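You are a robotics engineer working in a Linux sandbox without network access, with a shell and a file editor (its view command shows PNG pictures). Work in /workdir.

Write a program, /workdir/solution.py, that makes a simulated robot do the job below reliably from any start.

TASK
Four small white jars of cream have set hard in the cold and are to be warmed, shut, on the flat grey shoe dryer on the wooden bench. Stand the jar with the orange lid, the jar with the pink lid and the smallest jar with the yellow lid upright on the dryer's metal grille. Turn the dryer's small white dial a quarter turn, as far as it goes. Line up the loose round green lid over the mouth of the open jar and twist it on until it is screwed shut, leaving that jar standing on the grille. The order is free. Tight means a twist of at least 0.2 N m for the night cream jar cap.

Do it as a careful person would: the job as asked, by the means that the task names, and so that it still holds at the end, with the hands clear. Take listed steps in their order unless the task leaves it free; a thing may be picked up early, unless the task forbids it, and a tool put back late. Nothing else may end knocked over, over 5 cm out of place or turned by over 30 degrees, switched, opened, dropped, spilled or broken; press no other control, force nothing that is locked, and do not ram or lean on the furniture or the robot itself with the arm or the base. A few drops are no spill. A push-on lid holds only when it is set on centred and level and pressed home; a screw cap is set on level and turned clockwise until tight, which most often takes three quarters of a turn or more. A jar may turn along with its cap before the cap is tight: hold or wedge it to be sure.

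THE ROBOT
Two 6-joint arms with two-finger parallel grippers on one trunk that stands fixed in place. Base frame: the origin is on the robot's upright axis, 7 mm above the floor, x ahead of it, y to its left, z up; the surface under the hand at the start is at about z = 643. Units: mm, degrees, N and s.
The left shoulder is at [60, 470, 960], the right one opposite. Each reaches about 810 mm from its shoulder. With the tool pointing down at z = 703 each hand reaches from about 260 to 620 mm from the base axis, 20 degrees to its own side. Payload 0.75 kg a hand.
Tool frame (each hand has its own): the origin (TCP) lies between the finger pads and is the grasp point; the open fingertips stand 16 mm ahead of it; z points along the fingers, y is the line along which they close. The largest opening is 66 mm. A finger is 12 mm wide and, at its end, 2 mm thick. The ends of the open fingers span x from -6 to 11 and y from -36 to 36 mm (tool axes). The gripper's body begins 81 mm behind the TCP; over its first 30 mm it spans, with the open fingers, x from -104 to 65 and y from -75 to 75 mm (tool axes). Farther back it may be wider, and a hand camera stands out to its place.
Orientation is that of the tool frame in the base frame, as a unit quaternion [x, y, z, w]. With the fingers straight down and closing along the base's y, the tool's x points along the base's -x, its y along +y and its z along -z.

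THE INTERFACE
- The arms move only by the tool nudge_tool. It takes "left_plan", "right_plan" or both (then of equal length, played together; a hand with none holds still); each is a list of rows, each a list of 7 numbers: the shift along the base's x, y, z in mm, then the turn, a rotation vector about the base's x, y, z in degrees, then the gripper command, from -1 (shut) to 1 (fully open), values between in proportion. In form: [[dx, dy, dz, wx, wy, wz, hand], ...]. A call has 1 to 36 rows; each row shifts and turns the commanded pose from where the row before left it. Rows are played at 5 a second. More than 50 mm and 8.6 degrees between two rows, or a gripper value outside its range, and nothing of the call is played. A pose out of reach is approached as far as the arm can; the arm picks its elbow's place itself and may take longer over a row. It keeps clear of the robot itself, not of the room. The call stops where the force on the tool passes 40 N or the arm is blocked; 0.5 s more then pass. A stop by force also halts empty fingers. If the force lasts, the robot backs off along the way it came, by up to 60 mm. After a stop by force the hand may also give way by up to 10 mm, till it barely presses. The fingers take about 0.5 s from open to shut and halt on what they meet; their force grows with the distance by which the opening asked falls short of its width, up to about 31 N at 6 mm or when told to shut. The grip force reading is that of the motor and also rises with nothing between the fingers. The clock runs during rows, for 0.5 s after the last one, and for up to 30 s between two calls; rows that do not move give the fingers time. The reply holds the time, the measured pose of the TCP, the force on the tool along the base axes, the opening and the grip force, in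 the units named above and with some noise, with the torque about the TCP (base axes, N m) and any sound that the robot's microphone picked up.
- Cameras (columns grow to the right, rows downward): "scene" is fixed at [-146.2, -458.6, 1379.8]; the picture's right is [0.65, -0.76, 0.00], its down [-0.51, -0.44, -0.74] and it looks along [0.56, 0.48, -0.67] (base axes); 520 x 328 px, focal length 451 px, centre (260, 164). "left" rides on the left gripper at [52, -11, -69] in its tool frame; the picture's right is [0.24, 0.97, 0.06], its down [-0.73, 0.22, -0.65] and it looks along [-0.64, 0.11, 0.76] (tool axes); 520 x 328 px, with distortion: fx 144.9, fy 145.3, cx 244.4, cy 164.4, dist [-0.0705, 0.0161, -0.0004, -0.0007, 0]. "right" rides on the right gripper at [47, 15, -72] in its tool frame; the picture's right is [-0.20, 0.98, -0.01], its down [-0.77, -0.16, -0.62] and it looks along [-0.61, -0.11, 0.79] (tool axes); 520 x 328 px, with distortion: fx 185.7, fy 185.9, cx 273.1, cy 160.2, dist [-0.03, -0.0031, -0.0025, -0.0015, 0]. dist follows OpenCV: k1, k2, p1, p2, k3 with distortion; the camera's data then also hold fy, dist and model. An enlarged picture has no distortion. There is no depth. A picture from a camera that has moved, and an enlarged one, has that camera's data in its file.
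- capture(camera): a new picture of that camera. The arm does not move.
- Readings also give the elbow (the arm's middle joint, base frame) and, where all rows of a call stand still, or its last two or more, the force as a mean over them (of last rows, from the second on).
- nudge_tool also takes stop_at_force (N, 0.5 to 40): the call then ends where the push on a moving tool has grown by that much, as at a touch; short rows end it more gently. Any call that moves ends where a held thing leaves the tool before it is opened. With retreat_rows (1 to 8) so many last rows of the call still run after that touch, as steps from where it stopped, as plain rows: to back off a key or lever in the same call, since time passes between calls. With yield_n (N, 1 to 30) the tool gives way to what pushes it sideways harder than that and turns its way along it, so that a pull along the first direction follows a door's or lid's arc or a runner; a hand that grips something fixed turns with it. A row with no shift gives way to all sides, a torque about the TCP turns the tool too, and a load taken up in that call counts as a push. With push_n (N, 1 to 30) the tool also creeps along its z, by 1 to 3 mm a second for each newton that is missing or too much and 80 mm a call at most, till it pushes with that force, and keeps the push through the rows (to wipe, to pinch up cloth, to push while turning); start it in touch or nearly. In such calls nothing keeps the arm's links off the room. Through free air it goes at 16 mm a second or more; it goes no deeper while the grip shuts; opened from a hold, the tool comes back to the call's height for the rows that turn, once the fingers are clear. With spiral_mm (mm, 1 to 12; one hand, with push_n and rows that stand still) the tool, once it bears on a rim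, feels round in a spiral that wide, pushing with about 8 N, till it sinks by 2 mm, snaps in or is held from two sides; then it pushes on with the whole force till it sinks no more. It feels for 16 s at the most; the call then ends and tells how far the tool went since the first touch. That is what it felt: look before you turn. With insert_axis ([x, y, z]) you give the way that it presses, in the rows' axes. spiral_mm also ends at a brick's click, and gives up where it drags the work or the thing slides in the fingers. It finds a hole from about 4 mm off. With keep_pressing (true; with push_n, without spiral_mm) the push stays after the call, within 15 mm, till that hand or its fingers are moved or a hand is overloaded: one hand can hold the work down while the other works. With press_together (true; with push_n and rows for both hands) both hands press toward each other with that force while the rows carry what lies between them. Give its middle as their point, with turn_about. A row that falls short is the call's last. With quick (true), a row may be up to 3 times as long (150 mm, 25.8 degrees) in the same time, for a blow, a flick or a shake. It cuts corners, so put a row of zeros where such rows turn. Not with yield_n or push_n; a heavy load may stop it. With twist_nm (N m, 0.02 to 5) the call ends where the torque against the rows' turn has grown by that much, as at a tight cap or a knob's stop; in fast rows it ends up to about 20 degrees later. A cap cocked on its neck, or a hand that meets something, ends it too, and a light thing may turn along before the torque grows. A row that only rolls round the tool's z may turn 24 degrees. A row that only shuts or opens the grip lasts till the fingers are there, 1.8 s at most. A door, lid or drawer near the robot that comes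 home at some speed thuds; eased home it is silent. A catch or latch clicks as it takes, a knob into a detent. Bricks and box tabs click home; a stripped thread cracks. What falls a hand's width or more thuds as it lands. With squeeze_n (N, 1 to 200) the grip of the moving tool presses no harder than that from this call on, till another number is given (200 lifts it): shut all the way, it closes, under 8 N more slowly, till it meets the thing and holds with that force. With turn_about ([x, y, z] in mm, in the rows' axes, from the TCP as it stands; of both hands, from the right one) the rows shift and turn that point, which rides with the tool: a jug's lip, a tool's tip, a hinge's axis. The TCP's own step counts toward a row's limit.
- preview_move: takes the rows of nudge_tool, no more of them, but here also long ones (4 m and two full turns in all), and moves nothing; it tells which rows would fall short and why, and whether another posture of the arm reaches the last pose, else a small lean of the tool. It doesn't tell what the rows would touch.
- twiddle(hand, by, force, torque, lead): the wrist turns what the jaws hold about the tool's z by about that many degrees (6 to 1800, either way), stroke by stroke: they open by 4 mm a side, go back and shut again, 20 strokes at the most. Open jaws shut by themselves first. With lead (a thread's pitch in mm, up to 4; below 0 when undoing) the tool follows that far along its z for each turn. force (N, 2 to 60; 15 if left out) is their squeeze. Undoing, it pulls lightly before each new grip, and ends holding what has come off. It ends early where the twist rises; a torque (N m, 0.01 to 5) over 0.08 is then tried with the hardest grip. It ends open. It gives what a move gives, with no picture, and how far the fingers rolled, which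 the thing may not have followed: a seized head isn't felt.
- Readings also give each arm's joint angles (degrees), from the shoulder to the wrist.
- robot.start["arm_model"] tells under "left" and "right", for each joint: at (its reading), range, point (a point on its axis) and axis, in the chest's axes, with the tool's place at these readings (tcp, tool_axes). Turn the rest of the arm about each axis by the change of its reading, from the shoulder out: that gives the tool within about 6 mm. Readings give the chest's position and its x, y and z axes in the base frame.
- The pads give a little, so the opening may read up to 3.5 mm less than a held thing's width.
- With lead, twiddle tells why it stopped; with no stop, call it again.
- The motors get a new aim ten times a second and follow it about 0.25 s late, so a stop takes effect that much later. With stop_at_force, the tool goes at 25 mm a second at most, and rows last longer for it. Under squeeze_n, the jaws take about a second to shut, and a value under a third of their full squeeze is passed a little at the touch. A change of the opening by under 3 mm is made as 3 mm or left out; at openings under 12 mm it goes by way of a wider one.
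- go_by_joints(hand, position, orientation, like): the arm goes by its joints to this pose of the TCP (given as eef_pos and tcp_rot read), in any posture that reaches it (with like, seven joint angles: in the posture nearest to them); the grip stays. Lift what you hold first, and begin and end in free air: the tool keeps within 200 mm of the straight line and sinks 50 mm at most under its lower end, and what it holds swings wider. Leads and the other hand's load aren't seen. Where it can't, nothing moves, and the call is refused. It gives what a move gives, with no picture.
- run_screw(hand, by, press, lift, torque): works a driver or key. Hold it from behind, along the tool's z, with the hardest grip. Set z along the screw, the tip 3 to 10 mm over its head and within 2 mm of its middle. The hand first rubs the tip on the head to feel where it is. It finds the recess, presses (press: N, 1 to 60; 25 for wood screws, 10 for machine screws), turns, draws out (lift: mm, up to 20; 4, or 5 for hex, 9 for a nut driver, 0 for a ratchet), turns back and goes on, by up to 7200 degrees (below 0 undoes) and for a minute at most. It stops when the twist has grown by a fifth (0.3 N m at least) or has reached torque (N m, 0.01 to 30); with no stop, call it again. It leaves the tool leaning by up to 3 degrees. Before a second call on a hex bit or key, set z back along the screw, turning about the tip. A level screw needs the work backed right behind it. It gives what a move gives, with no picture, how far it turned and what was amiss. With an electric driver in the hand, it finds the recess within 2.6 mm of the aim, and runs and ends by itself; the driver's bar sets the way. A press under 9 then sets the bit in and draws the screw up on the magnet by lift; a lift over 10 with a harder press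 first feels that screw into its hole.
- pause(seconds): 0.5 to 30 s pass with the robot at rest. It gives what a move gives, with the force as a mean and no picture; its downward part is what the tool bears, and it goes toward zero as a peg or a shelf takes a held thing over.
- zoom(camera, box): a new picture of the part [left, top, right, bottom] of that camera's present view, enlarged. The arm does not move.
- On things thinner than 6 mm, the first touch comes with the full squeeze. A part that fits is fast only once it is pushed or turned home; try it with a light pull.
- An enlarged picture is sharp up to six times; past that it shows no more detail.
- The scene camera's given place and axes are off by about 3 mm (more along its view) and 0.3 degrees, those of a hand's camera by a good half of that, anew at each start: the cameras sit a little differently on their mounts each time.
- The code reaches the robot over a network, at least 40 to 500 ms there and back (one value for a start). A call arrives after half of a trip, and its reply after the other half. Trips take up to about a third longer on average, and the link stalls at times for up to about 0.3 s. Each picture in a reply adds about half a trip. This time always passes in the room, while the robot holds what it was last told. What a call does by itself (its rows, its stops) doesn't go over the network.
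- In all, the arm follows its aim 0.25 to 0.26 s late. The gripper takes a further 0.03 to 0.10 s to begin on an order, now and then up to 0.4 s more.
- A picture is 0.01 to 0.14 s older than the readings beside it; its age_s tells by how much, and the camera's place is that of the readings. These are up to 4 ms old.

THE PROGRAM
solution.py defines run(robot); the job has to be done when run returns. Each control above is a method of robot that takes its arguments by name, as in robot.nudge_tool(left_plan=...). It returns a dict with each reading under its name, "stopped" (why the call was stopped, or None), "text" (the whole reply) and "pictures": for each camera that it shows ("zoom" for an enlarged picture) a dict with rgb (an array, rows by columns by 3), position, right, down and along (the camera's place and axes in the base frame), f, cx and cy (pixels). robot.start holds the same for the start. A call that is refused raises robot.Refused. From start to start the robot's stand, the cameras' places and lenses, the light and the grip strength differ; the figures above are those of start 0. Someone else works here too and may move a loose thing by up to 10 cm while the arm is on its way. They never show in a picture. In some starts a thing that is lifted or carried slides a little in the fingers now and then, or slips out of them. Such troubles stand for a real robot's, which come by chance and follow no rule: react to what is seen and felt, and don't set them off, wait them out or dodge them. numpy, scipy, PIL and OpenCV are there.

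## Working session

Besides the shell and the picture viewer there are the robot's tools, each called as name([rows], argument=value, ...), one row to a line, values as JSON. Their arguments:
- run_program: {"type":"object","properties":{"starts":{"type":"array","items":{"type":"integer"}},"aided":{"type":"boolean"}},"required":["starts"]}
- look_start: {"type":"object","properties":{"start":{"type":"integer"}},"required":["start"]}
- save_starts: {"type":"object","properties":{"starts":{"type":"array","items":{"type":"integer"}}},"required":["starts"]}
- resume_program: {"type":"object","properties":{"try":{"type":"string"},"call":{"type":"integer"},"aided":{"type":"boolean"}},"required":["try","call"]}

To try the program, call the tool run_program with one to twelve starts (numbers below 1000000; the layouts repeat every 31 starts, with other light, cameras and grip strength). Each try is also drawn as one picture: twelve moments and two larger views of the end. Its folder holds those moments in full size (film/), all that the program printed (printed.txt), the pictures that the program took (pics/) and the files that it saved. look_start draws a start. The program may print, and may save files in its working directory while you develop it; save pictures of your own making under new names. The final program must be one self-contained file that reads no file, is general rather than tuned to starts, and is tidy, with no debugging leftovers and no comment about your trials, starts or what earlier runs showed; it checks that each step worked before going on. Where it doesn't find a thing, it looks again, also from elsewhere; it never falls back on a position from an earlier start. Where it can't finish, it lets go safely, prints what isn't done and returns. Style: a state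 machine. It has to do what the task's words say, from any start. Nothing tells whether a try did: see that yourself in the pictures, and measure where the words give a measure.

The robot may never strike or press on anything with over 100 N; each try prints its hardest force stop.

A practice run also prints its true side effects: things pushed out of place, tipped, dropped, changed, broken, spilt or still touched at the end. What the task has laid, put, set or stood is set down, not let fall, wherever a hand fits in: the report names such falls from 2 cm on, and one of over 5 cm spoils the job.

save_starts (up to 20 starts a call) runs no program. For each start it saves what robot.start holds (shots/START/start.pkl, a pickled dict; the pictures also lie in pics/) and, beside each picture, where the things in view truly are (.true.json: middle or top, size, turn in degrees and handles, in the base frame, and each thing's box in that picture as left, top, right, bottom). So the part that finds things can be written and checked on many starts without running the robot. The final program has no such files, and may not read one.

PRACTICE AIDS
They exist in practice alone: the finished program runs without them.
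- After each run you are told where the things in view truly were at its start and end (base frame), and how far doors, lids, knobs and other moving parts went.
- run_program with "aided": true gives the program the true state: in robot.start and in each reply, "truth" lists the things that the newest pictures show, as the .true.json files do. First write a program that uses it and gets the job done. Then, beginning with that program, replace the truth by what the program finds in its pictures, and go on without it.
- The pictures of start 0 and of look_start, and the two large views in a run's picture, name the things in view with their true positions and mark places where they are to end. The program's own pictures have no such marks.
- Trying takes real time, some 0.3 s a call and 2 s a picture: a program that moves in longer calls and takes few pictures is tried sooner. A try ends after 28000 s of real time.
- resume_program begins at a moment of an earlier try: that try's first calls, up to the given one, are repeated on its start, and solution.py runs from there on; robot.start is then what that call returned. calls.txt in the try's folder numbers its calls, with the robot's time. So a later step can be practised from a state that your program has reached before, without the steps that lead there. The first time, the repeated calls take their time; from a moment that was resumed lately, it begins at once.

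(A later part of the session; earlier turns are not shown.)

```bash
cd /workdir; cat src/b_arm.py; cat src/x_dev.py
```

```text
# ---------------------------------------------------------------------------------- arms

POSE_WEIGHTS = np.array([1.0, 1.0, 1.0, 4.0, 4.0, 4.0])


class Setback(Exception):
    """A step did not go as planned."""


def pose_miss(target, pose):
    """The shift and the turn from a pose to a target, weighted to be of like size."""
    return np.r_[target.p - pose.p, rotvec(target.R @ pose.R.T)] * POSE_WEIGHTS


class Chain:
    """Forward and inverse kinematics of one arm, in the base frame."""

    def __init__(self, model, chest):
        self.used = [i for i, axis in enumerate(model["axis"]) if np.linalg.norm(axis) > 0.5]
        self.at = np.array(model["at"], float)[self.used]
        self.limits = np.array(model["range"], float)[self.used]
        self.points = chest.apply(np.array(model["point"])[self.used])
        self.axes = np.array([unit(chest.R @ model["axis"][i]) for i in self.used])
        axes = Rotation.from_matrix(np.array(model["tool_axes"]).T).as_matrix()
        self.tool = chest @ Pose(model["tcp"], axes)
        self.shoulder = self.points[1]
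        self.wrist = self.tool.local(self.points[4])

    def adjusted(self, offsets, frame):
        """This chain with offsets added to its joints' readings, and moved as a whole."""
        chain = copy.copy(self)
        chain.at, chain.points, chain.axes = self.at - offsets, frame.apply(self.points), self.axes @ frame.R.T
        chain.tool, chain.shoulder = frame @ self.tool, chain.points[1]
        return chain

    def links(self, q):
        """A point on each joint's axis, the axes, and the tool's pose."""
        R, p = np.eye(3), np.zeros(3)
        points, axes = np.empty((6, 3)), np.empty((6, 3))
        for i, turn in enumerate(rot(self.axes * (q - self.at)[:, None])):
            points[i], axes[i] = R @ self.points[i] + p, R @ self.axes[i]
            R = R @ turn
            p = points[i] - R @ self.points[i]
        return points, axes, Pose(p, R) @ self.tool

    def forward(self, q):
        """The tool's pose and the Jacobian (mm and degrees for each degree)."""
        points, axes, tool = self.links(q)
        return tool, np.vstack([np.radians(np.cross(axes, tool.p - points)).T, axes.T])

    def inverse(self, target, q):
        """Joint angles near q that give the target, or None where there are none."""
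        for _ in range(40):
            tool, J = self.forward(q)
            miss = pose_miss(target, tool)
            if np.abs(miss).max() < 0.02:
                return q
            J = J * POSE_WEIGHTS[:, None]
            step = np.linalg.solve(J.T @ J + 0.01 * np.eye(6), J.T @ miss)
            q = q + step * min(1.0, 25.0 / np.abs(step).max())
        return None

    def margin(self, q):
        """How far the joints are from their limits, and the wrist from flipping."""
        return min(*(q - self.limits[:, 0]), *(self.limits[:, 1] - q), q[4] / 4 - 1.0, (80.0 - abs(q[3])) / 4)

    def posture(self, target):
        """The elbow-up joint angles for the target, if they are within their limits."""
        q = self.at.copy()
        q[0] += self.axes[0, 2] * wrap(heading(target.p - self.shoulder) - heading(self.tool.p - self.shoulder))
        tool = self.forward(q)[0]
        roll = rotvec((rot(swing(tool.R[:, 2], target.R[:, 2])) @ tool.R).T @ target.R)[2]
        q[5] += roll * (self.axes[5] @ self.tool.R[:, 2])
        q = self.inverse(target, q)
        return wrap(q) if q is not None and self.margin(wrap(q)) > 0 else None


class Arm:
    """One arm: its readings, its true pose, and moves that allow for its soft joints.

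    Its model gives poses as they are read and commanded, its chain as they truly are.
    """

    def __init__(self, robot, name, readings):
        self.robot, self.name, self.readings = robot, name, readings
        chest = Pose(readings["chest position"], np.array(readings["chest axes"]).T)
        self.model = self.chain = Chain(readings["arm_model"][name], chest)
        self.fixes = []
        read = self.read_pose()
        self.aim = read.moved(turn=swing(read.R[:, 2], -UP))
        self.lag, self.trim = np.zeros(6), np.zeros(6)
        self.opening = FULL_OPENING
        self.lens = View(readings["pictures"][name])
        self.mount = read.inv() @ self.lens.pose
        self.cast = self.zoom_cast = None

    def read(self, key):
        return np.array(self.readings[f"{self.name}_{key}"], float)

    def read_pose(self):
        return Pose(self.read("eef_pos"), Rotation.from_quat(self.read("tcp_rot")).as_matrix())

    def joints(self):
        measured = self.read("joint angles")[self.model.used]
        fitted = self.model.inverse(self.read_pose(), measured)
        return measured if fitted is None else fitted

    def aimed_joints(self):
        """The joint angles that the motors strive for."""
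        q = self.joints()
        aimed = self.model.inverse(self.aim, q)
        if aimed is None or np.abs(aimed - q).max() > 9.0:
            aimed = q + self.lag
            self.aim = self.model.forward(aimed)[0]
        return aimed

    def twist(self):
        """The torque with which the tool turns something clockwise."""
        return float(-self.read("moment") @ self.read_pose().R[:, 2])

    def pose(self):
        """Where the tool truly is, as far as the camera has told."""
        return self.chain.forward(self.joints())[0]

    def camera(self):
        return self.pose() @ self.mount

    def correct(self, pose):
        """Take in a true pose of the tool, and learn the joints' errors from all such poses."""
        self.fixes = [(self.joints(), pose), *self.fixes[:19]]

        def chain(x):
            return self.model.adjusted(x[:6], Pose(np.zeros(3), np.eye(3)).moved(x[6:9], UP * x[9], pose.p))

        def residuals(x):
            trial = chain(x)
            misses = [pose_miss(seen, trial.forward(q)[0]) for q, seen in self.fixes]
            return np.r_[soften(np.ravel(misses), 1.5), x / np.r_[JOINT_ERROR, 5.0, 7.0, 6.0, 0.6]]

        learnt = chain(least_squares(residuals, np.zeros(10), max_nfev=8, method="dogbox", x_scale=20.0).x)
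        self.chain = learnt.adjusted(0.0, pose @ learnt.forward(self.fixes[0][0])[0].inv())

    def azimuth(self, point):
        return heading(point - self.chain.shoulder)

    def stretch(self, pose):
        """How far the wrist is from the shoulder at a true pose."""
        return np.linalg.norm(pose.apply(self.chain.wrist) - self.chain.shoulder)

    def cramp(self, pose):
        """The cost of bringing the joints so near to their limits."""
        q = self.chain.posture(pose)
        return math.inf if q is None else max(6.0 - self.chain.margin(q), 0.0) ** 2

    def strain(self, pose):
        """The cost of reaching so far."""
        stretch = self.stretch(pose)
        return 0.4 * max(stretch - 545.0, 0.0) if stretch < 595.0 else math.inf

    def play(self, rows, **options):
        """Play rows of shift and turn with the present opening. Returns why they stopped, or None."""
        grip = 2 * self.opening / FULL_OPENING - 1
        for i in range(0, len(rows), 36):
            plan = [[float(x) for x in row] + [grip] for row in rows[i:i + 36]]
            reply = self.robot.nudge_tool(**{f"{self.name}_plan": plan}, **options)
            self.readings.update(reply)
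            if reply["stopped"]:
                self.aim, self.lag = self.read_pose(), np.zeros(6)
                return reply["stopped"]
            for row in plan:
                self.aim = self.aim.moved(row[:3], row[3:6])
        return None

    def set_opening(self, opening, **options):
        """Move the fingers; returns the opening that they come to."""
        self.opening = opening
        self.play([np.zeros(6)] * 6, **options)
        return float(self.read("width"))

    def aim_through(self, start, postures, step, **options):
        """Move the aim from one set of joint angles through the others."""
        rows, command = [], self.model.forward(start)[0]
        for q in postures:
            pose = self.model.forward(q)[0]
            row = np.r_[pose.p - command.p, rotvec(pose.R @ command.R.T)]
            parts = int(max(np.linalg.norm(row[:3]) / step, np.linalg.norm(row[3:]) / 8.5)) + 1
            rows += [row / parts] * parts
            command = pose
        return self.play(rows, **options)

    def follow(self, postures, **options):
        """Pass through postures in free air, taking up the joints' play wherever they reverse."""
        anchor, aims = self.joints(), []
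        start = self.aimed_joints()
        sag = start - anchor - self.lag
        for q in postures:
            moving = np.abs(q - anchor) > 0.08
            self.lag = np.where(moving, np.sign(q - anchor) * JOINT_PLAY, self.lag)
            anchor = np.where(moving, q, anchor)
            aims.append(q + sag + self.lag)
        return self.aim_through(start, aims, 49.0, **options)

    def line(self, poses):
        """The postures for a row of true poses, each near the one before."""
        postures = [self.joints()]
        for pose in poses:
            postures.append(self.chain.inverse(pose, postures[-1]))
            if postures[-1] is None:
                raise Setback("a pose is out of reach")
        return postures[1:]

    def glide(self, target, step=25.0, turn_step=8.0):
        """Go along a straight line to a true pose."""
        start = self.pose()
        shift, turn = target.p - start.p, rotvec(target.R @ start.R.T)
        count = int(max(np.linalg.norm(shift) / step, np.linalg.norm(turn) / turn_step)) + 1
        stopped = self.follow(self.line([start.moved(shift * k / count, turn * k / count) for k in range(1, count + 1)]))
        if stopped:
            raise Setback(stopped)

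    def arc(self, first, last, step=30.0):
        """Postures between two others, and the tool's true poses at them."""
        a, b = self.chain.forward(first)[0], self.chain.forward(last)[0]
        count = int(max(np.linalg.norm(a.p - b.p) / step, np.abs(last - first).max() / 7.0)) + 1
        postures = np.linspace(first, last, count + 1)
        return postures, [self.chain.forward(q)[0] for q in postures]

    def sweep(self, goal):
        """Go by the joints to a posture, in legs short enough for the sag not to add up."""
        postures, poses = self.arc(self.joints(), goal)
        legs = int(np.linalg.norm(poses[-1].p - poses[0].p) / 150.0) + 1
        for leg in np.array_split(postures[1:], legs):
            stopped = self.follow(leg)
            if stopped:
                raise Setback(stopped)

    def settle(self, target, within=1.0, tries=9):
        """Take up what is left of the way to a true pose, asking a little less with each try."""
        for k in range(tries + 1):
            if k:
                self.glide(target, step=6.0)
            miss = pose_miss(target, self.pose()) / POSE_WEIGHTS
            if max(math.hypot(*miss[:2]), 0.7 * abs(miss[2]), math.hypot(*miss[3:])) < within + 4.0 * (k / tries) ** 2:
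                return
        raise Setback("the hand does not get to its place")

    def lower(self, first, most):
        """Go straight down, by first and then in short steps, until something bears the hand."""
        start = self.pose()
        for depth in np.arange(first, most, 4.0):
            self.glide(start.moved(-UP * depth), step=3.0)
            if self.pose().p[2] > start.p[2] - depth + 3.0:
                break

    def bear(self, force, turn=0.0, hold=None):
        """Bring the push nearer to so many newtons straight down, and roll the hand clockwise by turn.

        The joints that do not push are steered toward the posture hold.
        """
        q, start = self.joints(), self.aimed_joints()
        lack = (UP * force - self.read("force")) * [0.12, 0.12, 0.7]
        change = -JOINT_GIVE * (lack @ np.degrees(self.chain.forward(q)[1][:3])) / 1000
        if hold is not None:
            trim = 0.8 * self.trim + 0.35 * (hold - q) * (JOINT_GIVE == 0)
            change, self.trim = change + trim - self.trim, trim
        else:
            self.trim = np.zeros(6)
        change[5] = turn * (self.chain.axes[5] @ self.chain.tool.R[:, 2])
        self.lag = np.zeros(6)
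        stopped = self.aim_through(start, np.linspace(start, start + change, 6)[1:], 5.0)
        if stopped:
            raise Setback(stopped)

    def capture(self):
        return View(self.robot.capture(camera=self.name)["pictures"][self.name])

    def zoom(self, points):
        return zoom_on(self.robot, self.name, self.lens.project(points, self.camera()), self.lens)


def zoom_on(robot, name, px, lens):
    """An enlarged view of the part of a camera's picture round these pixels; None if they are out of it."""
    px = px[np.isfinite(px).all(1)]
    if len(px) == 0:
        return None
    size = [lens.width, lens.height]
    low, high = np.clip(px.min(0) - 4, 0, size).astype(int), np.clip(px.max(0) + 4, 0, size).astype(int)
    if (high - low).min() < 16:
        return None
    return View(robot.zoom(camera=name, box=[int(x) for x in (*low, *high)])["pictures"]["zoom"])


# ----------------------------------------------------------------------------- clearance


def box_points(low, high, step=14.0):
    """Points all over the faces of a box."""
    spans = [np.linspace(a, b, int((b - a) / step) + 2) for a, b in zip(low, high)]
    points = np.stack(np.meshgrid(*spans), -1).reshape(-1, 3)
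    return points[((points == low) | (points == high)).any(1)]


def hand_points():
    """Points on the open hand, in the tool's frame."""
    z = np.arange(FINGERTIP[2], -75.0, -7.0)
    edges = [np.interp(-z, [-16, 30, 47, 75], values) for values in FINGER_EDGES]
    fingers = [np.column_stack([x, side * y, z]) for x in edges[:2] for y in edges[2:] for side in (-1, 1)]
    return np.vstack(fingers + [box_points(low, high, 20.0) for low, high in HAND_BOXES])


def can_points(top, axis, radius, height):
    """Points round the side of a round thing."""
    rim = radius * circle(axis, 12)
    return np.vstack([top - axis * depth + rim for depth in np.linspace(0, height, 4)])


def box_gap(points, low, high):
    outside = np.maximum(low - points, points - np.array(high))
    return np.linalg.norm(outside.clip(0), axis=-1) + outside.max(-1).clip(None, 0)


def can_gap(points, top, radius):
    outside = np.stack([np.linalg.norm((points - top)[..., :2], axis=-1) - radius, points[..., 2] - top[2]], -1)
    return np.linalg.norm(outside.clip(0), axis=-1) + outside.max(-1).clip(None, 0)


def clearances(poses, shape, dryer, cans):
    """For each pose of the hand, the least gap between its shape and the room."""
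    points = np.array([pose.apply(shape) for pose in poses], np.float32)
    local = dryer.local(points).astype(np.float32)
    gaps = [box_gap(points, *PLATFORM)] + [box_gap(local, *box) for box in FIXTURES]
    gaps += [can_gap(points, top, radius) for top, radius in cans]
    return np.min([gap.min(1) for gap in gaps], 0)


import pickle, time, os
np.set_printoptions(precision=1,suppress=True,linewidth=250)
LOG=open('log.txt','w'); DATA=[]; JOB=None
_print=print
def log(*a): _print(*a,file=LOG,flush=True)
def print(*a): _print(*a); log('>>',*a)
NAMES={PINK:'face cream jar cap',ORANGE:'chest rub jar cap',YELLOW:'lip balm jar cap',LID:'night cream jar cap',SHUT_JAR:'night cream jar cap',OPEN_JAR:'night cream jar'}
NAMES.update({LYING[j]:NAMES[j] for j in LYING})
TRUTH={}; STATE=[State.SURVEY]
def upd(r):
    for t in r.get('truth') or []:
        o=TRUTH.get(t['name']); TRUTH[t['name']]=t
        if o and JOB and JOB.dryer and 'centre' in t and 'jar' in t['name'] and not (JOB.load and NAMES[JOB.load.thing][:8]==t['name'][:8]):
            d=np.linalg.norm(np.subtract(t['centre'],o['centre']))
            if d>12 and (t['name'].endswith('cap') or t['name'].startswith('night')): log('  MOVED',t['name'],JOB.dryer.local(o['centre']).round(),'to',JOB.dryer.local(t['centre']).round(),'tilt',t['tilt'],'call',JOB.robot.n)
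def true_dryer():
    g=TRUTH['shoe dryer grille']; return Pose(g['top'],rot([0,0,g['yaw']]))
def true_top(thing):
    t=TRUTH.get(NAMES[thing])
    if t is None or 'shoe dryer grille' not in TRUTH: return None
    return JOB.dryer.apply(true_dryer().local(np.array(t['centre'])+UP*(27 if thing is OPEN_JAR else 0 if thing.length else 6.25)))
def err(thing,p):
    t=true_top(thing)
    return None if t is None or p is None else (p-t)@JOB.dryer.R
def short(thing): return thing.name.split()[-2]+('J' if thing is SHUT_JAR else 'L' if thing.length else '')
class Proxy:
    def __init__(s,r): s.r=r; s.start=r.start; s.Refused=r.Refused; s.n=0; s.t=0; upd(r.start)
    def __getattr__(s,k):
        def f(**a):
            out=getattr(s.r,k)(**a); s.n+=1; s.t=out.get('t',s.t); upd(out)
            if out.get('stopped'): log('   STOP call',s.n,out['stopped'][:150])
            return out
        return f
def hook(cls,name,after):
    old=getattr(cls,name) if cls else globals()[name]
    def f(*a,**k):
        r=old(*a,**k); after(r,*a,**k); return r
    setattr(cls,name,f) if cls else globals().__setitem__(name,f)
def rel():
    j,c=TRUTH.get('night cream jar'),TRUTH.get('night cream jar cap')
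    if not(j and c): return ''
    D=true_dryer(); return f"jar {D.local(j['centre']).round()[:2]} cap {D.local(c['centre']).round()} t{c['tilt']} rel {int((j['yaw']-c['yaw'])%360)}"
for st in State:
    if hasattr(Job,st.name.lower()) and st is not State.CHOOSE:
        def mk(st,old):
            def f(self):
                STATE[0]=st; snapshot(self,st); log('==',st.name,'call',self.robot.n,'t',self.robot.t,'cpu',round(time.process_time())); return old(self)
            return f
        setattr(Job,st.name.lower(),mk(st,getattr(Job,st.name.lower())))
hook(Job,'measure',lambda r,s,th,reach: log('  measure',short(th),*((s.dryer.local(s.places[th]),'err',err(th,s.places[th])) if r else ('FAILED true at',true_top(th) is not None and s.dryer.local(true_top(th))))) or r and POSES.append(('thing',s.arm.name,s.arm.joints(),s.arm.pose().local(s.places[th]),true_top(th),s.arm.read('force'))))
hook(Job,'note_things',lambda r,s,*a: log('  noted',*[f'{short(t)}{s.dryer.local(p).round()[:2]}e{None if err(t,p) is None else int(np.linalg.norm(err(t,p)))}' for t,p in s.places.items()]))
hook(Job,'measure_lying',lambda r,s,th: log('  lying',s.dryer.local(r[0]),'err',err(th,r[0]),'dir',round(heading(r[1])),'true',NAMES[th] in TRUTH and round(heading(np.subtract(TRUTH[NAMES[th]]['centre'],TRUTH[NAMES[th][:-4]]['centre'])))))
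hook(None,'spot',lambda r,v,c,cast,th,tops: th.length and (log('   lying spot %.2f'%r.max(),err(th,tops[r.argmax()])),keep('lying',v,c,th.name,cast)))
hook(Job,'best_option',lambda r,s,o,skip=None,**k: log('  plan',r[0].name,s.dryer.local(r[1].p).round(),'lean',round(math.degrees(math.acos(-r[1].R[2,2].clip(-1,1)))),'q',r[0].chain.posture(r[1]).round(),'gap',clearances([r[1]],HAND,s.dryer,s.cans(skip))[0].round()))
hook(Job,'check_load',lambda r,s: log('  load',s.load.top,s.load.axis*57,'w',s.arm.read('width'),'err',err(s.load.thing,s.arm.pose().apply(s.load.top))))
hook(Arm,'bear',lambda r,s,f,turn=0,hold=None: VERBOSE and log('  bear',round(f),JOB.dryer.local(s.pose().apply(FINGERTIP)).round(),'F',s.read('force').round(),'tw %.2f'%s.twist(),'' if hold is None else (s.joints()-hold)[[0,3,4]],rel()))
VERBOSE=False
hook(Job,'stroke',lambda r,s,*a: log('  stroke',' '.join('%.2f'%x for x in r),rel()))
hook(Job,'turn_lid',lambda r,s,*a: log('  turned',rel()))
hook(None,'fit_lid',lambda r,v,c,th,*a: keep('held' if a[3]>5 else 'lid',v,c,th.name,JOB.dryer.local(a[0]),a[1]@JOB.dryer.R,JOB.arm.cast,r and JOB.dryer.local(r[0])) or r is None and log('   fit_lid failed',short(th)))
hook(Arm,'glide',lambda r,s,t,**k: STATE[0] is State.SET_LID and k.get('step')==2 and log('  hook miss',s.pose().p-t.p,'F',s.read('force').round(),rel()))
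hook(Arm,'set_opening',lambda r,s,o,**k: o==0 and log('  shut',r,'grip',s.read('grip_force')))
_correct=Arm.correct
def correct(s,pose):
    p=s.pose(); log('  correct',pose.p-p.p,rotvec(pose.R@p.R.T)); _correct(s,pose); POSES.append(('grille',s.name,s.joints(),pose.p,pose.R,s.read('force')))
Arm.correct=correct
def keep(tag,view,camera,*more):
    D=JOB.dryer.inv(); c=D@camera
    DATA.append(dict(tag=tag,pic=dict(rgb=view.rgb,position=c.p,right=c.R[:,0],down=c.R[:,1],along=c.R[:,2],f=view.f[0],fy=view.f[1],cx=view.centre[0],cy=view.centre[1],dist=view.dist),more=more,truth=dict(TRUTH)))
hook(None,'spot',lambda r,v,c,cast,th,tops: 27<len(tops)<2000 and not th.length and (COL.append((th.name,v.sample(chroma(v),tops[r.argmax()][None],c)[0]-cast,r.max())),r.max()<.45 and (log('   weak spot %.2f'%r.max()),keep('weak',v,c,th.name,cast,JOB.dryer.local(tops.mean(0))))))
hook(None,'spot',lambda r,v,c,cast,th,tops: STATE[0] is State.INSPECT and log('  inspect',short(th),'%.2f'%r.max()))
hook(None,'fit_mouth',lambda r,v,c,t: keep('spot',v,c,JOB.arm.zoom_cast))
hook(None,'fit_mount',lambda r,v,m,w: r is None and (log('  fit_mount failed'),keep('mount',v,JOB.dryer@m,w)))
hook(Job,'note_things',lambda r,s,v,c,cast: keep('note',v,c,cast))
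hook(None,'fit_dial',lambda r,v,c,t: keep('dial',v,c) or log('  dial',r and JOB.dryer.local(r[0])-DIAL_TOP,'true',TRUTH.get('shoe dryer dial',{}).get('now')))
hook(Job,'agreement',lambda r,s,v,c: (keep('calib',v,c,r,s.dryer.local(s.arm.read_pose().p)),log('  agree %.2f'%r,(c@s.arm.mount.inv()).p-s.arm.read_pose().p)) if r>-1.5 else 0)
RAW=[]; POSES=[]; COL=[]
hook(Arm,'play',lambda r,s,*a,**k: r or RAW.append((s.name,STATE[0].name,s.aim.p,s.aim.R,s.joints(),s.read('force'),s.read('moment'))))
SNAP={'raw':RAW,'poses':POSES,'col':COL}; RESUME=None
def snapshot(j,st):
    P=lambda p: p and (p.p,p.R)
    SNAP[j.robot.n,st.name]=pickle.dumps(dict(dryer=P(j.dryer),se=P(j.scene_error),arm=j.arm and j.arm.name,load=j.load and (j.load.thing.name,*j.load[1:]),places=[(s.thing.name+'L'*bool(s.thing.length),s.top,s.score) for s in j.places.sightings],upset=[t.name for t in j.upset],
      plain={k:v for k,v in vars(j).items() if k not in('robot','arms','scene_lens','dryer','arm','load','places','tries','survey','scene_error','upset')},tries={k:v for k,v in j.tries.items() if isinstance(k,str)},
      arms=[dict(aim=P(a.aim),mount=P(a.mount),**{k:getattr(a,k) for k in('lag','trim','opening','zoom_cast','cast')},fixes=[(q,P(p)) for q,p in a.fixes],chain=(a.chain.at,a.chain.points,a.chain.axes,P(a.chain.tool))) for a in j.arms]))
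def restore(robot):
    global JOB
    d,key=RESUME; S=pickle.load(open(f'/workdir/runs/{d}/snap.pkl','rb')); z=pickle.loads(S[key]); TRUTH.update({**S['truth0'],**TRUTH})
    robot.start={**S['start'],**{k:v for k,v in robot.start.items() if k!='pictures'}}; robot.n=key[0]; j=JOB=Job(robot); T={t.name+'L'*bool(t.length):t for t in NAMES}; j.upset={T[n] for n in z.get('upset',[])}
    vars(j).update(z['plain']); j.tries.update(z['tries']); j.dryer=Pose(*z['dryer']); j.scene_error=Pose(*z.get('se',(np.zeros(3),np.eye(3)))); j.arm={a.name:a for a in j.arms}.get(z['arm'])
    j.load=z['load'] and Load(T[z['load'][0]],*z['load'][1:]); j.places.revise(bool,[Sighting(T[n],p,c) for n,p,c in z['places']])
    for a,v in zip(j.arms,z['arms']): vars(a).update(v); a.aim=Pose(*v['aim']); a.mount=Pose(*v['mount']); a.fixes=[(q,Pose(*p)) for q,p in a.fixes]; c=a.chain=copy.copy(a.model); c.at,c.points,c.axes,t=v['chain']; c.tool=Pose(*t); c.shoulder=c.points[1]
    j.survey=lambda: State[key[1]]
def run(robot):
    global JOB
    if RESUME: restore(Proxy(robot))
    else: JOB=Job(Proxy(robot))
    SNAP['start']=dict(JOB.robot.start); SNAP['truth0']=dict(TRUTH)
    try: JOB.run()
    finally:
        log('end call',JOB.robot.n,'t',JOB.robot.t,'cpu',round(time.process_time()),rel()); pickle.dump(DATA,open('data.pkl','wb')); pickle.dump(SNAP,open('snap.pkl','wb'))
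```

```bash
cd /workdir; sed -n 335,535p src/c_job.py
```

```text
        self.check_load()
        tilt, foot = self.upright()
        arm.settle(stance(spot + UP * 8.0, foot, yaw, tilt), 1.5)
        arm.lower(12.0, 30.0)
        self.places.fix(thing, arm.pose().apply(self.load.top))
        self.let_go()
        if not self.measure(thing, 14.0):
            raise Setback(f"{thing.name} is not seen where it was set down")

    def let_go(self, distance=45.0):
        self.load = None
        self.arm.set_opening(FULL_OPENING)
        self.arm.glide(backed_off(self.arm.pose(), distance), step=12.0)

    # ------------------------------------------------------------------------- looking

    def scene_view(self):
        lens = self.scene_lens
        px = lens.project(self.dryer.apply(lattice([-260, 380], [-190, 170], [BENCH, 60])), lens.pose)
        return zoom_on(self.robot, "scene", px, lens) or View(self.robot.capture(camera="scene")["pictures"]["scene"])

    def read_scene(self):
        """Note where the scene camera shows the things. Returns its view, its pose and its colour cast."""
        view = self.scene_view()
        scene = view, self.scene_error @ view.pose, self.scene_cast
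        self.note_things(*scene)
        return scene

    def standing_places(self, thing):
        """Where the top of the thing can be, and how unlikely each place is."""
        places = lattice(np.arange(-300.0, 421.0, 3.0), np.arange(-240.0, 201.0, 3.0), [0.0])
        on_dryer = (np.abs(places[:, 0] - 35.0) < 185.0) & (np.abs(places[:, 1]) < 160.0)
        places[:, 2] = np.where(on_dryer, 0.0, BENCH) + thing.height
        possible = ~on_dryer | (places[:, 0] < 150.0 - 0.8 * thing.radius)
        doubt = 0.25 * (on_dryer == (thing in BENCH_JARS)) * (thing in THINGS and thing not in self.upset)
        return self.dryer.apply(places[possible]), doubt[possible]

    def note_things(self, view, camera, cast):
        """Note where a view seems to show the things that are neither held nor measured."""
        for thing in (*THINGS, *(LYING[jar] for jar in self.upset if jar in LYING)):
            if not self.places.is_sure(thing) and not (self.load and overlap(thing, self.load.thing)):
                tops, doubt = self.standing_places(thing)
                self.places.sight(thing, tops, spot(view, camera, cast, thing, tops) - doubt)

    def search(self, thing):
        """Look for a thing as long as it is missing: with the scene camera, then from over the bench."""
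        if not self.places.accounts_for(thing):
            if self.arm is not None and self.load is None:
                self.park(self.arm)
            self.read_scene()
        lookouts = [(300, -70, BENCH), (-200, -70, BENCH), (0, -60, 0), (320, 60, BENCH), (-200, 70, BENCH), (0, 70, 0)]
        for lookout in self.dryer.apply(lookouts):
            if self.places.accounts_for(thing):
                break
            try:
                arm, pose = self.plan_over([self.arm] if self.load else self.arms, [(lookout, 0.0)],
                                           [(-40.0, 0.0, 190.0)], lead=0.0)
            except Setback:
                continue
            self.use(arm)
            self.travel(pose)
            self.note_things(arm.capture(), arm.camera(), arm.cast)

    def find(self, thing):
        """The rough place of a thing's top."""
        self.search(thing)
        if thing not in self.places:
            self.places.mistakes.clear()
            raise Setback(f"{thing.name} is not to be seen")
        return self.places[thing]

    def calibrate(self):
        """Learn how the working hand's camera sits and where the hand truly is, over the grille."""
        arm = self.arm
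        spots = [(self.dryer.apply([u, v, 0.0]), 0.1 * math.hypot(u, v + 20)) for u in (-60, 0, 60) for v in (-70, -20)]
        for roll in (0.0, 50.0, -50.0, 100.0):
            self.travel(self.plan_over([arm], spots, [(-42.0, 0.0, 110.0)], roll=roll, lead=0.0)[1])
            close = arm.zoom(arm.pose().apply(lattice([-14, 20], [-48, 48], [-8, 22])))
            mount = close and fit_mount(close, arm.read_pose().inv() @ close.pose, float(arm.read("width")))
            if not mount:
                continue
            arm.mount, view, hand = mount, arm.capture(), self.dryer.inv() @ arm.pose()
            fit = search_grille(view, hand @ mount, hand.p, np.array([20.0] * 3 + [4.0] * 3), 8.0, 40.0)
            if fit and fit[1] > 80 and fit[2] > 4:
                arm.cast, arm.zoom_cast = colour_cast(view, fit[0]), colour_cast(close, fit[0])
                cameras = [self.dryer @ fit[0].moved([0.0, SLAT_PITCH * slats, 0.0]) for slats in range(-2, 3)]
                arm.correct(max(cameras, key=lambda camera: self.agreement(view, camera)) @ mount.inv())
                return
        raise Setback("the hand's camera does not make out the fingers and the grille")

    def agreement(self, view, camera):
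        """How well a pose of the hand's camera agrees with its readings and with the lids in its view."""
        scores = [spot(view, camera, self.arm.cast, thing, cube(top, 3.0)).max()
                  for thing, top in self.places.items() if thing is not OPEN_JAR]
        hand = camera @ self.arm.mount.inv()
        return sum(score for score in scores if score > 0.3) - (apart(hand.p, self.arm.read_pose().p) / 22.0) ** 2

    def register(self):
        """Bring the hand's true pose up to date, if it is over the grille."""
        arm, hand = self.arm, self.dryer.inv() @ self.arm.pose()
        fit = abs(hand.p[0]) < 230.0 and fit_grille(arm.capture(), hand @ arm.mount, hand.p, np.repeat([2.0, 0.5], 3))
        if fit and fit[1] > 50:
            seen = fit[0] @ arm.mount.inv()
            u, v, z = seen.p - hand.p
            false_ends = abs(u) > 4.0
            if max(abs(v), abs(z)) < 8.0:
                arm.correct(self.dryer @ seen.moved([-u * false_ends, 0.0, 0.0]))

    def measure(self, thing, reach):
        """Measure from close by where an upright thing is. False if it isn't within reach of its place."""
        arm, top, fit = self.arm, self.places[thing], None
        view = arm.zoom(top + lattice(*[[-thing.radius - reach, thing.radius + reach]] * 2, [-20.0, 5.0]))
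        if view:
            tops = top + lattice(*[np.arange(-reach, reach + 0.1, 2.0)] * 2, [0.0])
            scores = spot(view, arm.camera(), arm.zoom_cast, thing, tops)
            if scores.max() > 0.2 and thing is OPEN_JAR:
                fit = fit_mouth(view, arm.camera(), tops[scores.argmax()])
            elif scores.max() > 0.2:
                fit = fit_lid(view, arm.camera(), thing, tops[scores.argmax()], UP, 4.5, 2.0)
        if fit and abs(fit[0][2] - top[2]) < 11.0:
            self.places.fix(thing, fit[0])
            if self.home is None and overlap(thing, OPEN_JAR):
                self.home = fit[0]
            return True
        self.places.doubt(thing)
        self.upset.add(thing)
        return False

    def measure_lying(self, thing):
        """The middle of the lid and the axis of a jar on its side, from close by."""
        arm, middle = self.arm, self.places[thing]
        middles = middle + lattice(*[np.arange(-40.0, 41.0, 2.0)] * 2, [0.0])
        view = arm.capture()
        scores = spot(view, arm.camera(), arm.cast, thing, middles)
        if scores.max() < 0.33:
            self.places.doubt(thing)
            raise Setback(f"{thing.name} does not lie where it seemed to")
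        _, middle, axis = fit_lying(view, arm.camera(), thing, middles[scores.argmax()])
        self.places.fix(thing, middle)
        return middle, axis

    def hover(self, thing, arms, depths=(0.0,), tip=FINGERTIP, **options):
        """Line the open hand up just short of a thing. Returns the pose with its tip at one of the depths."""
        spare = UP * max(10.0 - thing.height + depths[0], 0.0)
        anchors = [tip - UP * depth for depth in depths]
        for _ in range(5):
            top = self.find(thing)
            try:
                arm, pose = self.plan_over(arms, [(top + spare, 0.0)], anchors, skip=thing, **options)
            except Setback:
                if self.places.is_sure(thing):
                    raise
                self.places.doubt(thing)
                continue
            self.use(arm)
            pose = pose.moved(-spare)
            depth = FINGERTIP[2] - pose.local(top)[2]
            self.travel(backed_off(pose, 62.0))
            self.register()
            if not self.measure(thing, 30.0):
                arm.glide(backed_off(pose, 110.0))
                self.note_things(arm.capture(), arm.camera(), arm.cast)
                self.read_scene()
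            elif apart(self.places[thing], top) < 8.0:
                arm.settle(backed_off(pose.moved(self.places[thing] - top), depth + 12.0), 1.5)
                if self.measure(thing, 8.0):
                    pose = pose.moved(self.places[thing] - top)
                    arm.settle(backed_off(pose, depth + 6.0))
                    return pose
        raise Setback(f"{thing.name} is not where it seemed to be")

    def read_dial(self, top):
        """The middle of the dial's top, and how far it is turned from off."""
        view = self.arm.zoom(cube(top, 32.0))
        fit = view and fit_dial(view, self.arm.camera(), top)
        if not fit:
            raise Setback("the dial is not made out")
        return fit[0], wrap(90.0 - heading(fit[1] @ self.dryer.R))

    def check_load(self):
        """Make sure that the load is still in the fingers, and see how it sits there."""
        arm, hand, (thing, top, axis, origin) = self.arm, self.arm.pose(), self.load
        if arm.read("width") < 2 * thing.radius - 12.0:
            self.upset.add(thing)
            self.let_go(0.0)
            raise Setback(f"{thing.name} has slipped out")
        if thing is OPEN_JAR or unit(arm.mount.p - top) @ axis < 0.2:
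            return
        view = arm.zoom(hand.apply(cube(top, thing.radius + 10.0)))
        fit = view and fit_lid(view, arm.camera(), thing, hand.apply(top), hand.R @ axis, 9.0, 10.0)
        if fit:
            tilted = np.linalg.norm(swing(axis, fit[1] @ hand.R)) > 3.0
            self.load = Load(thing, hand.local(fit[0]), fit[1] @ hand.R if tilted else axis, origin)

    def on_grille(self, thing, margin=0.0):
        u, v, z = self.dryer.local(self.places[thing])
        return max(abs(u) - 140.0, abs(v) - 150.0) < -thing.radius - margin and abs(z - thing.height) < 6.0

    def in_place(self, jar):
        return jar in self.places and self.on_grille(jar) and (jar is not SHUT_JAR or apart(self.places[jar], self.home) < 32.0)
```

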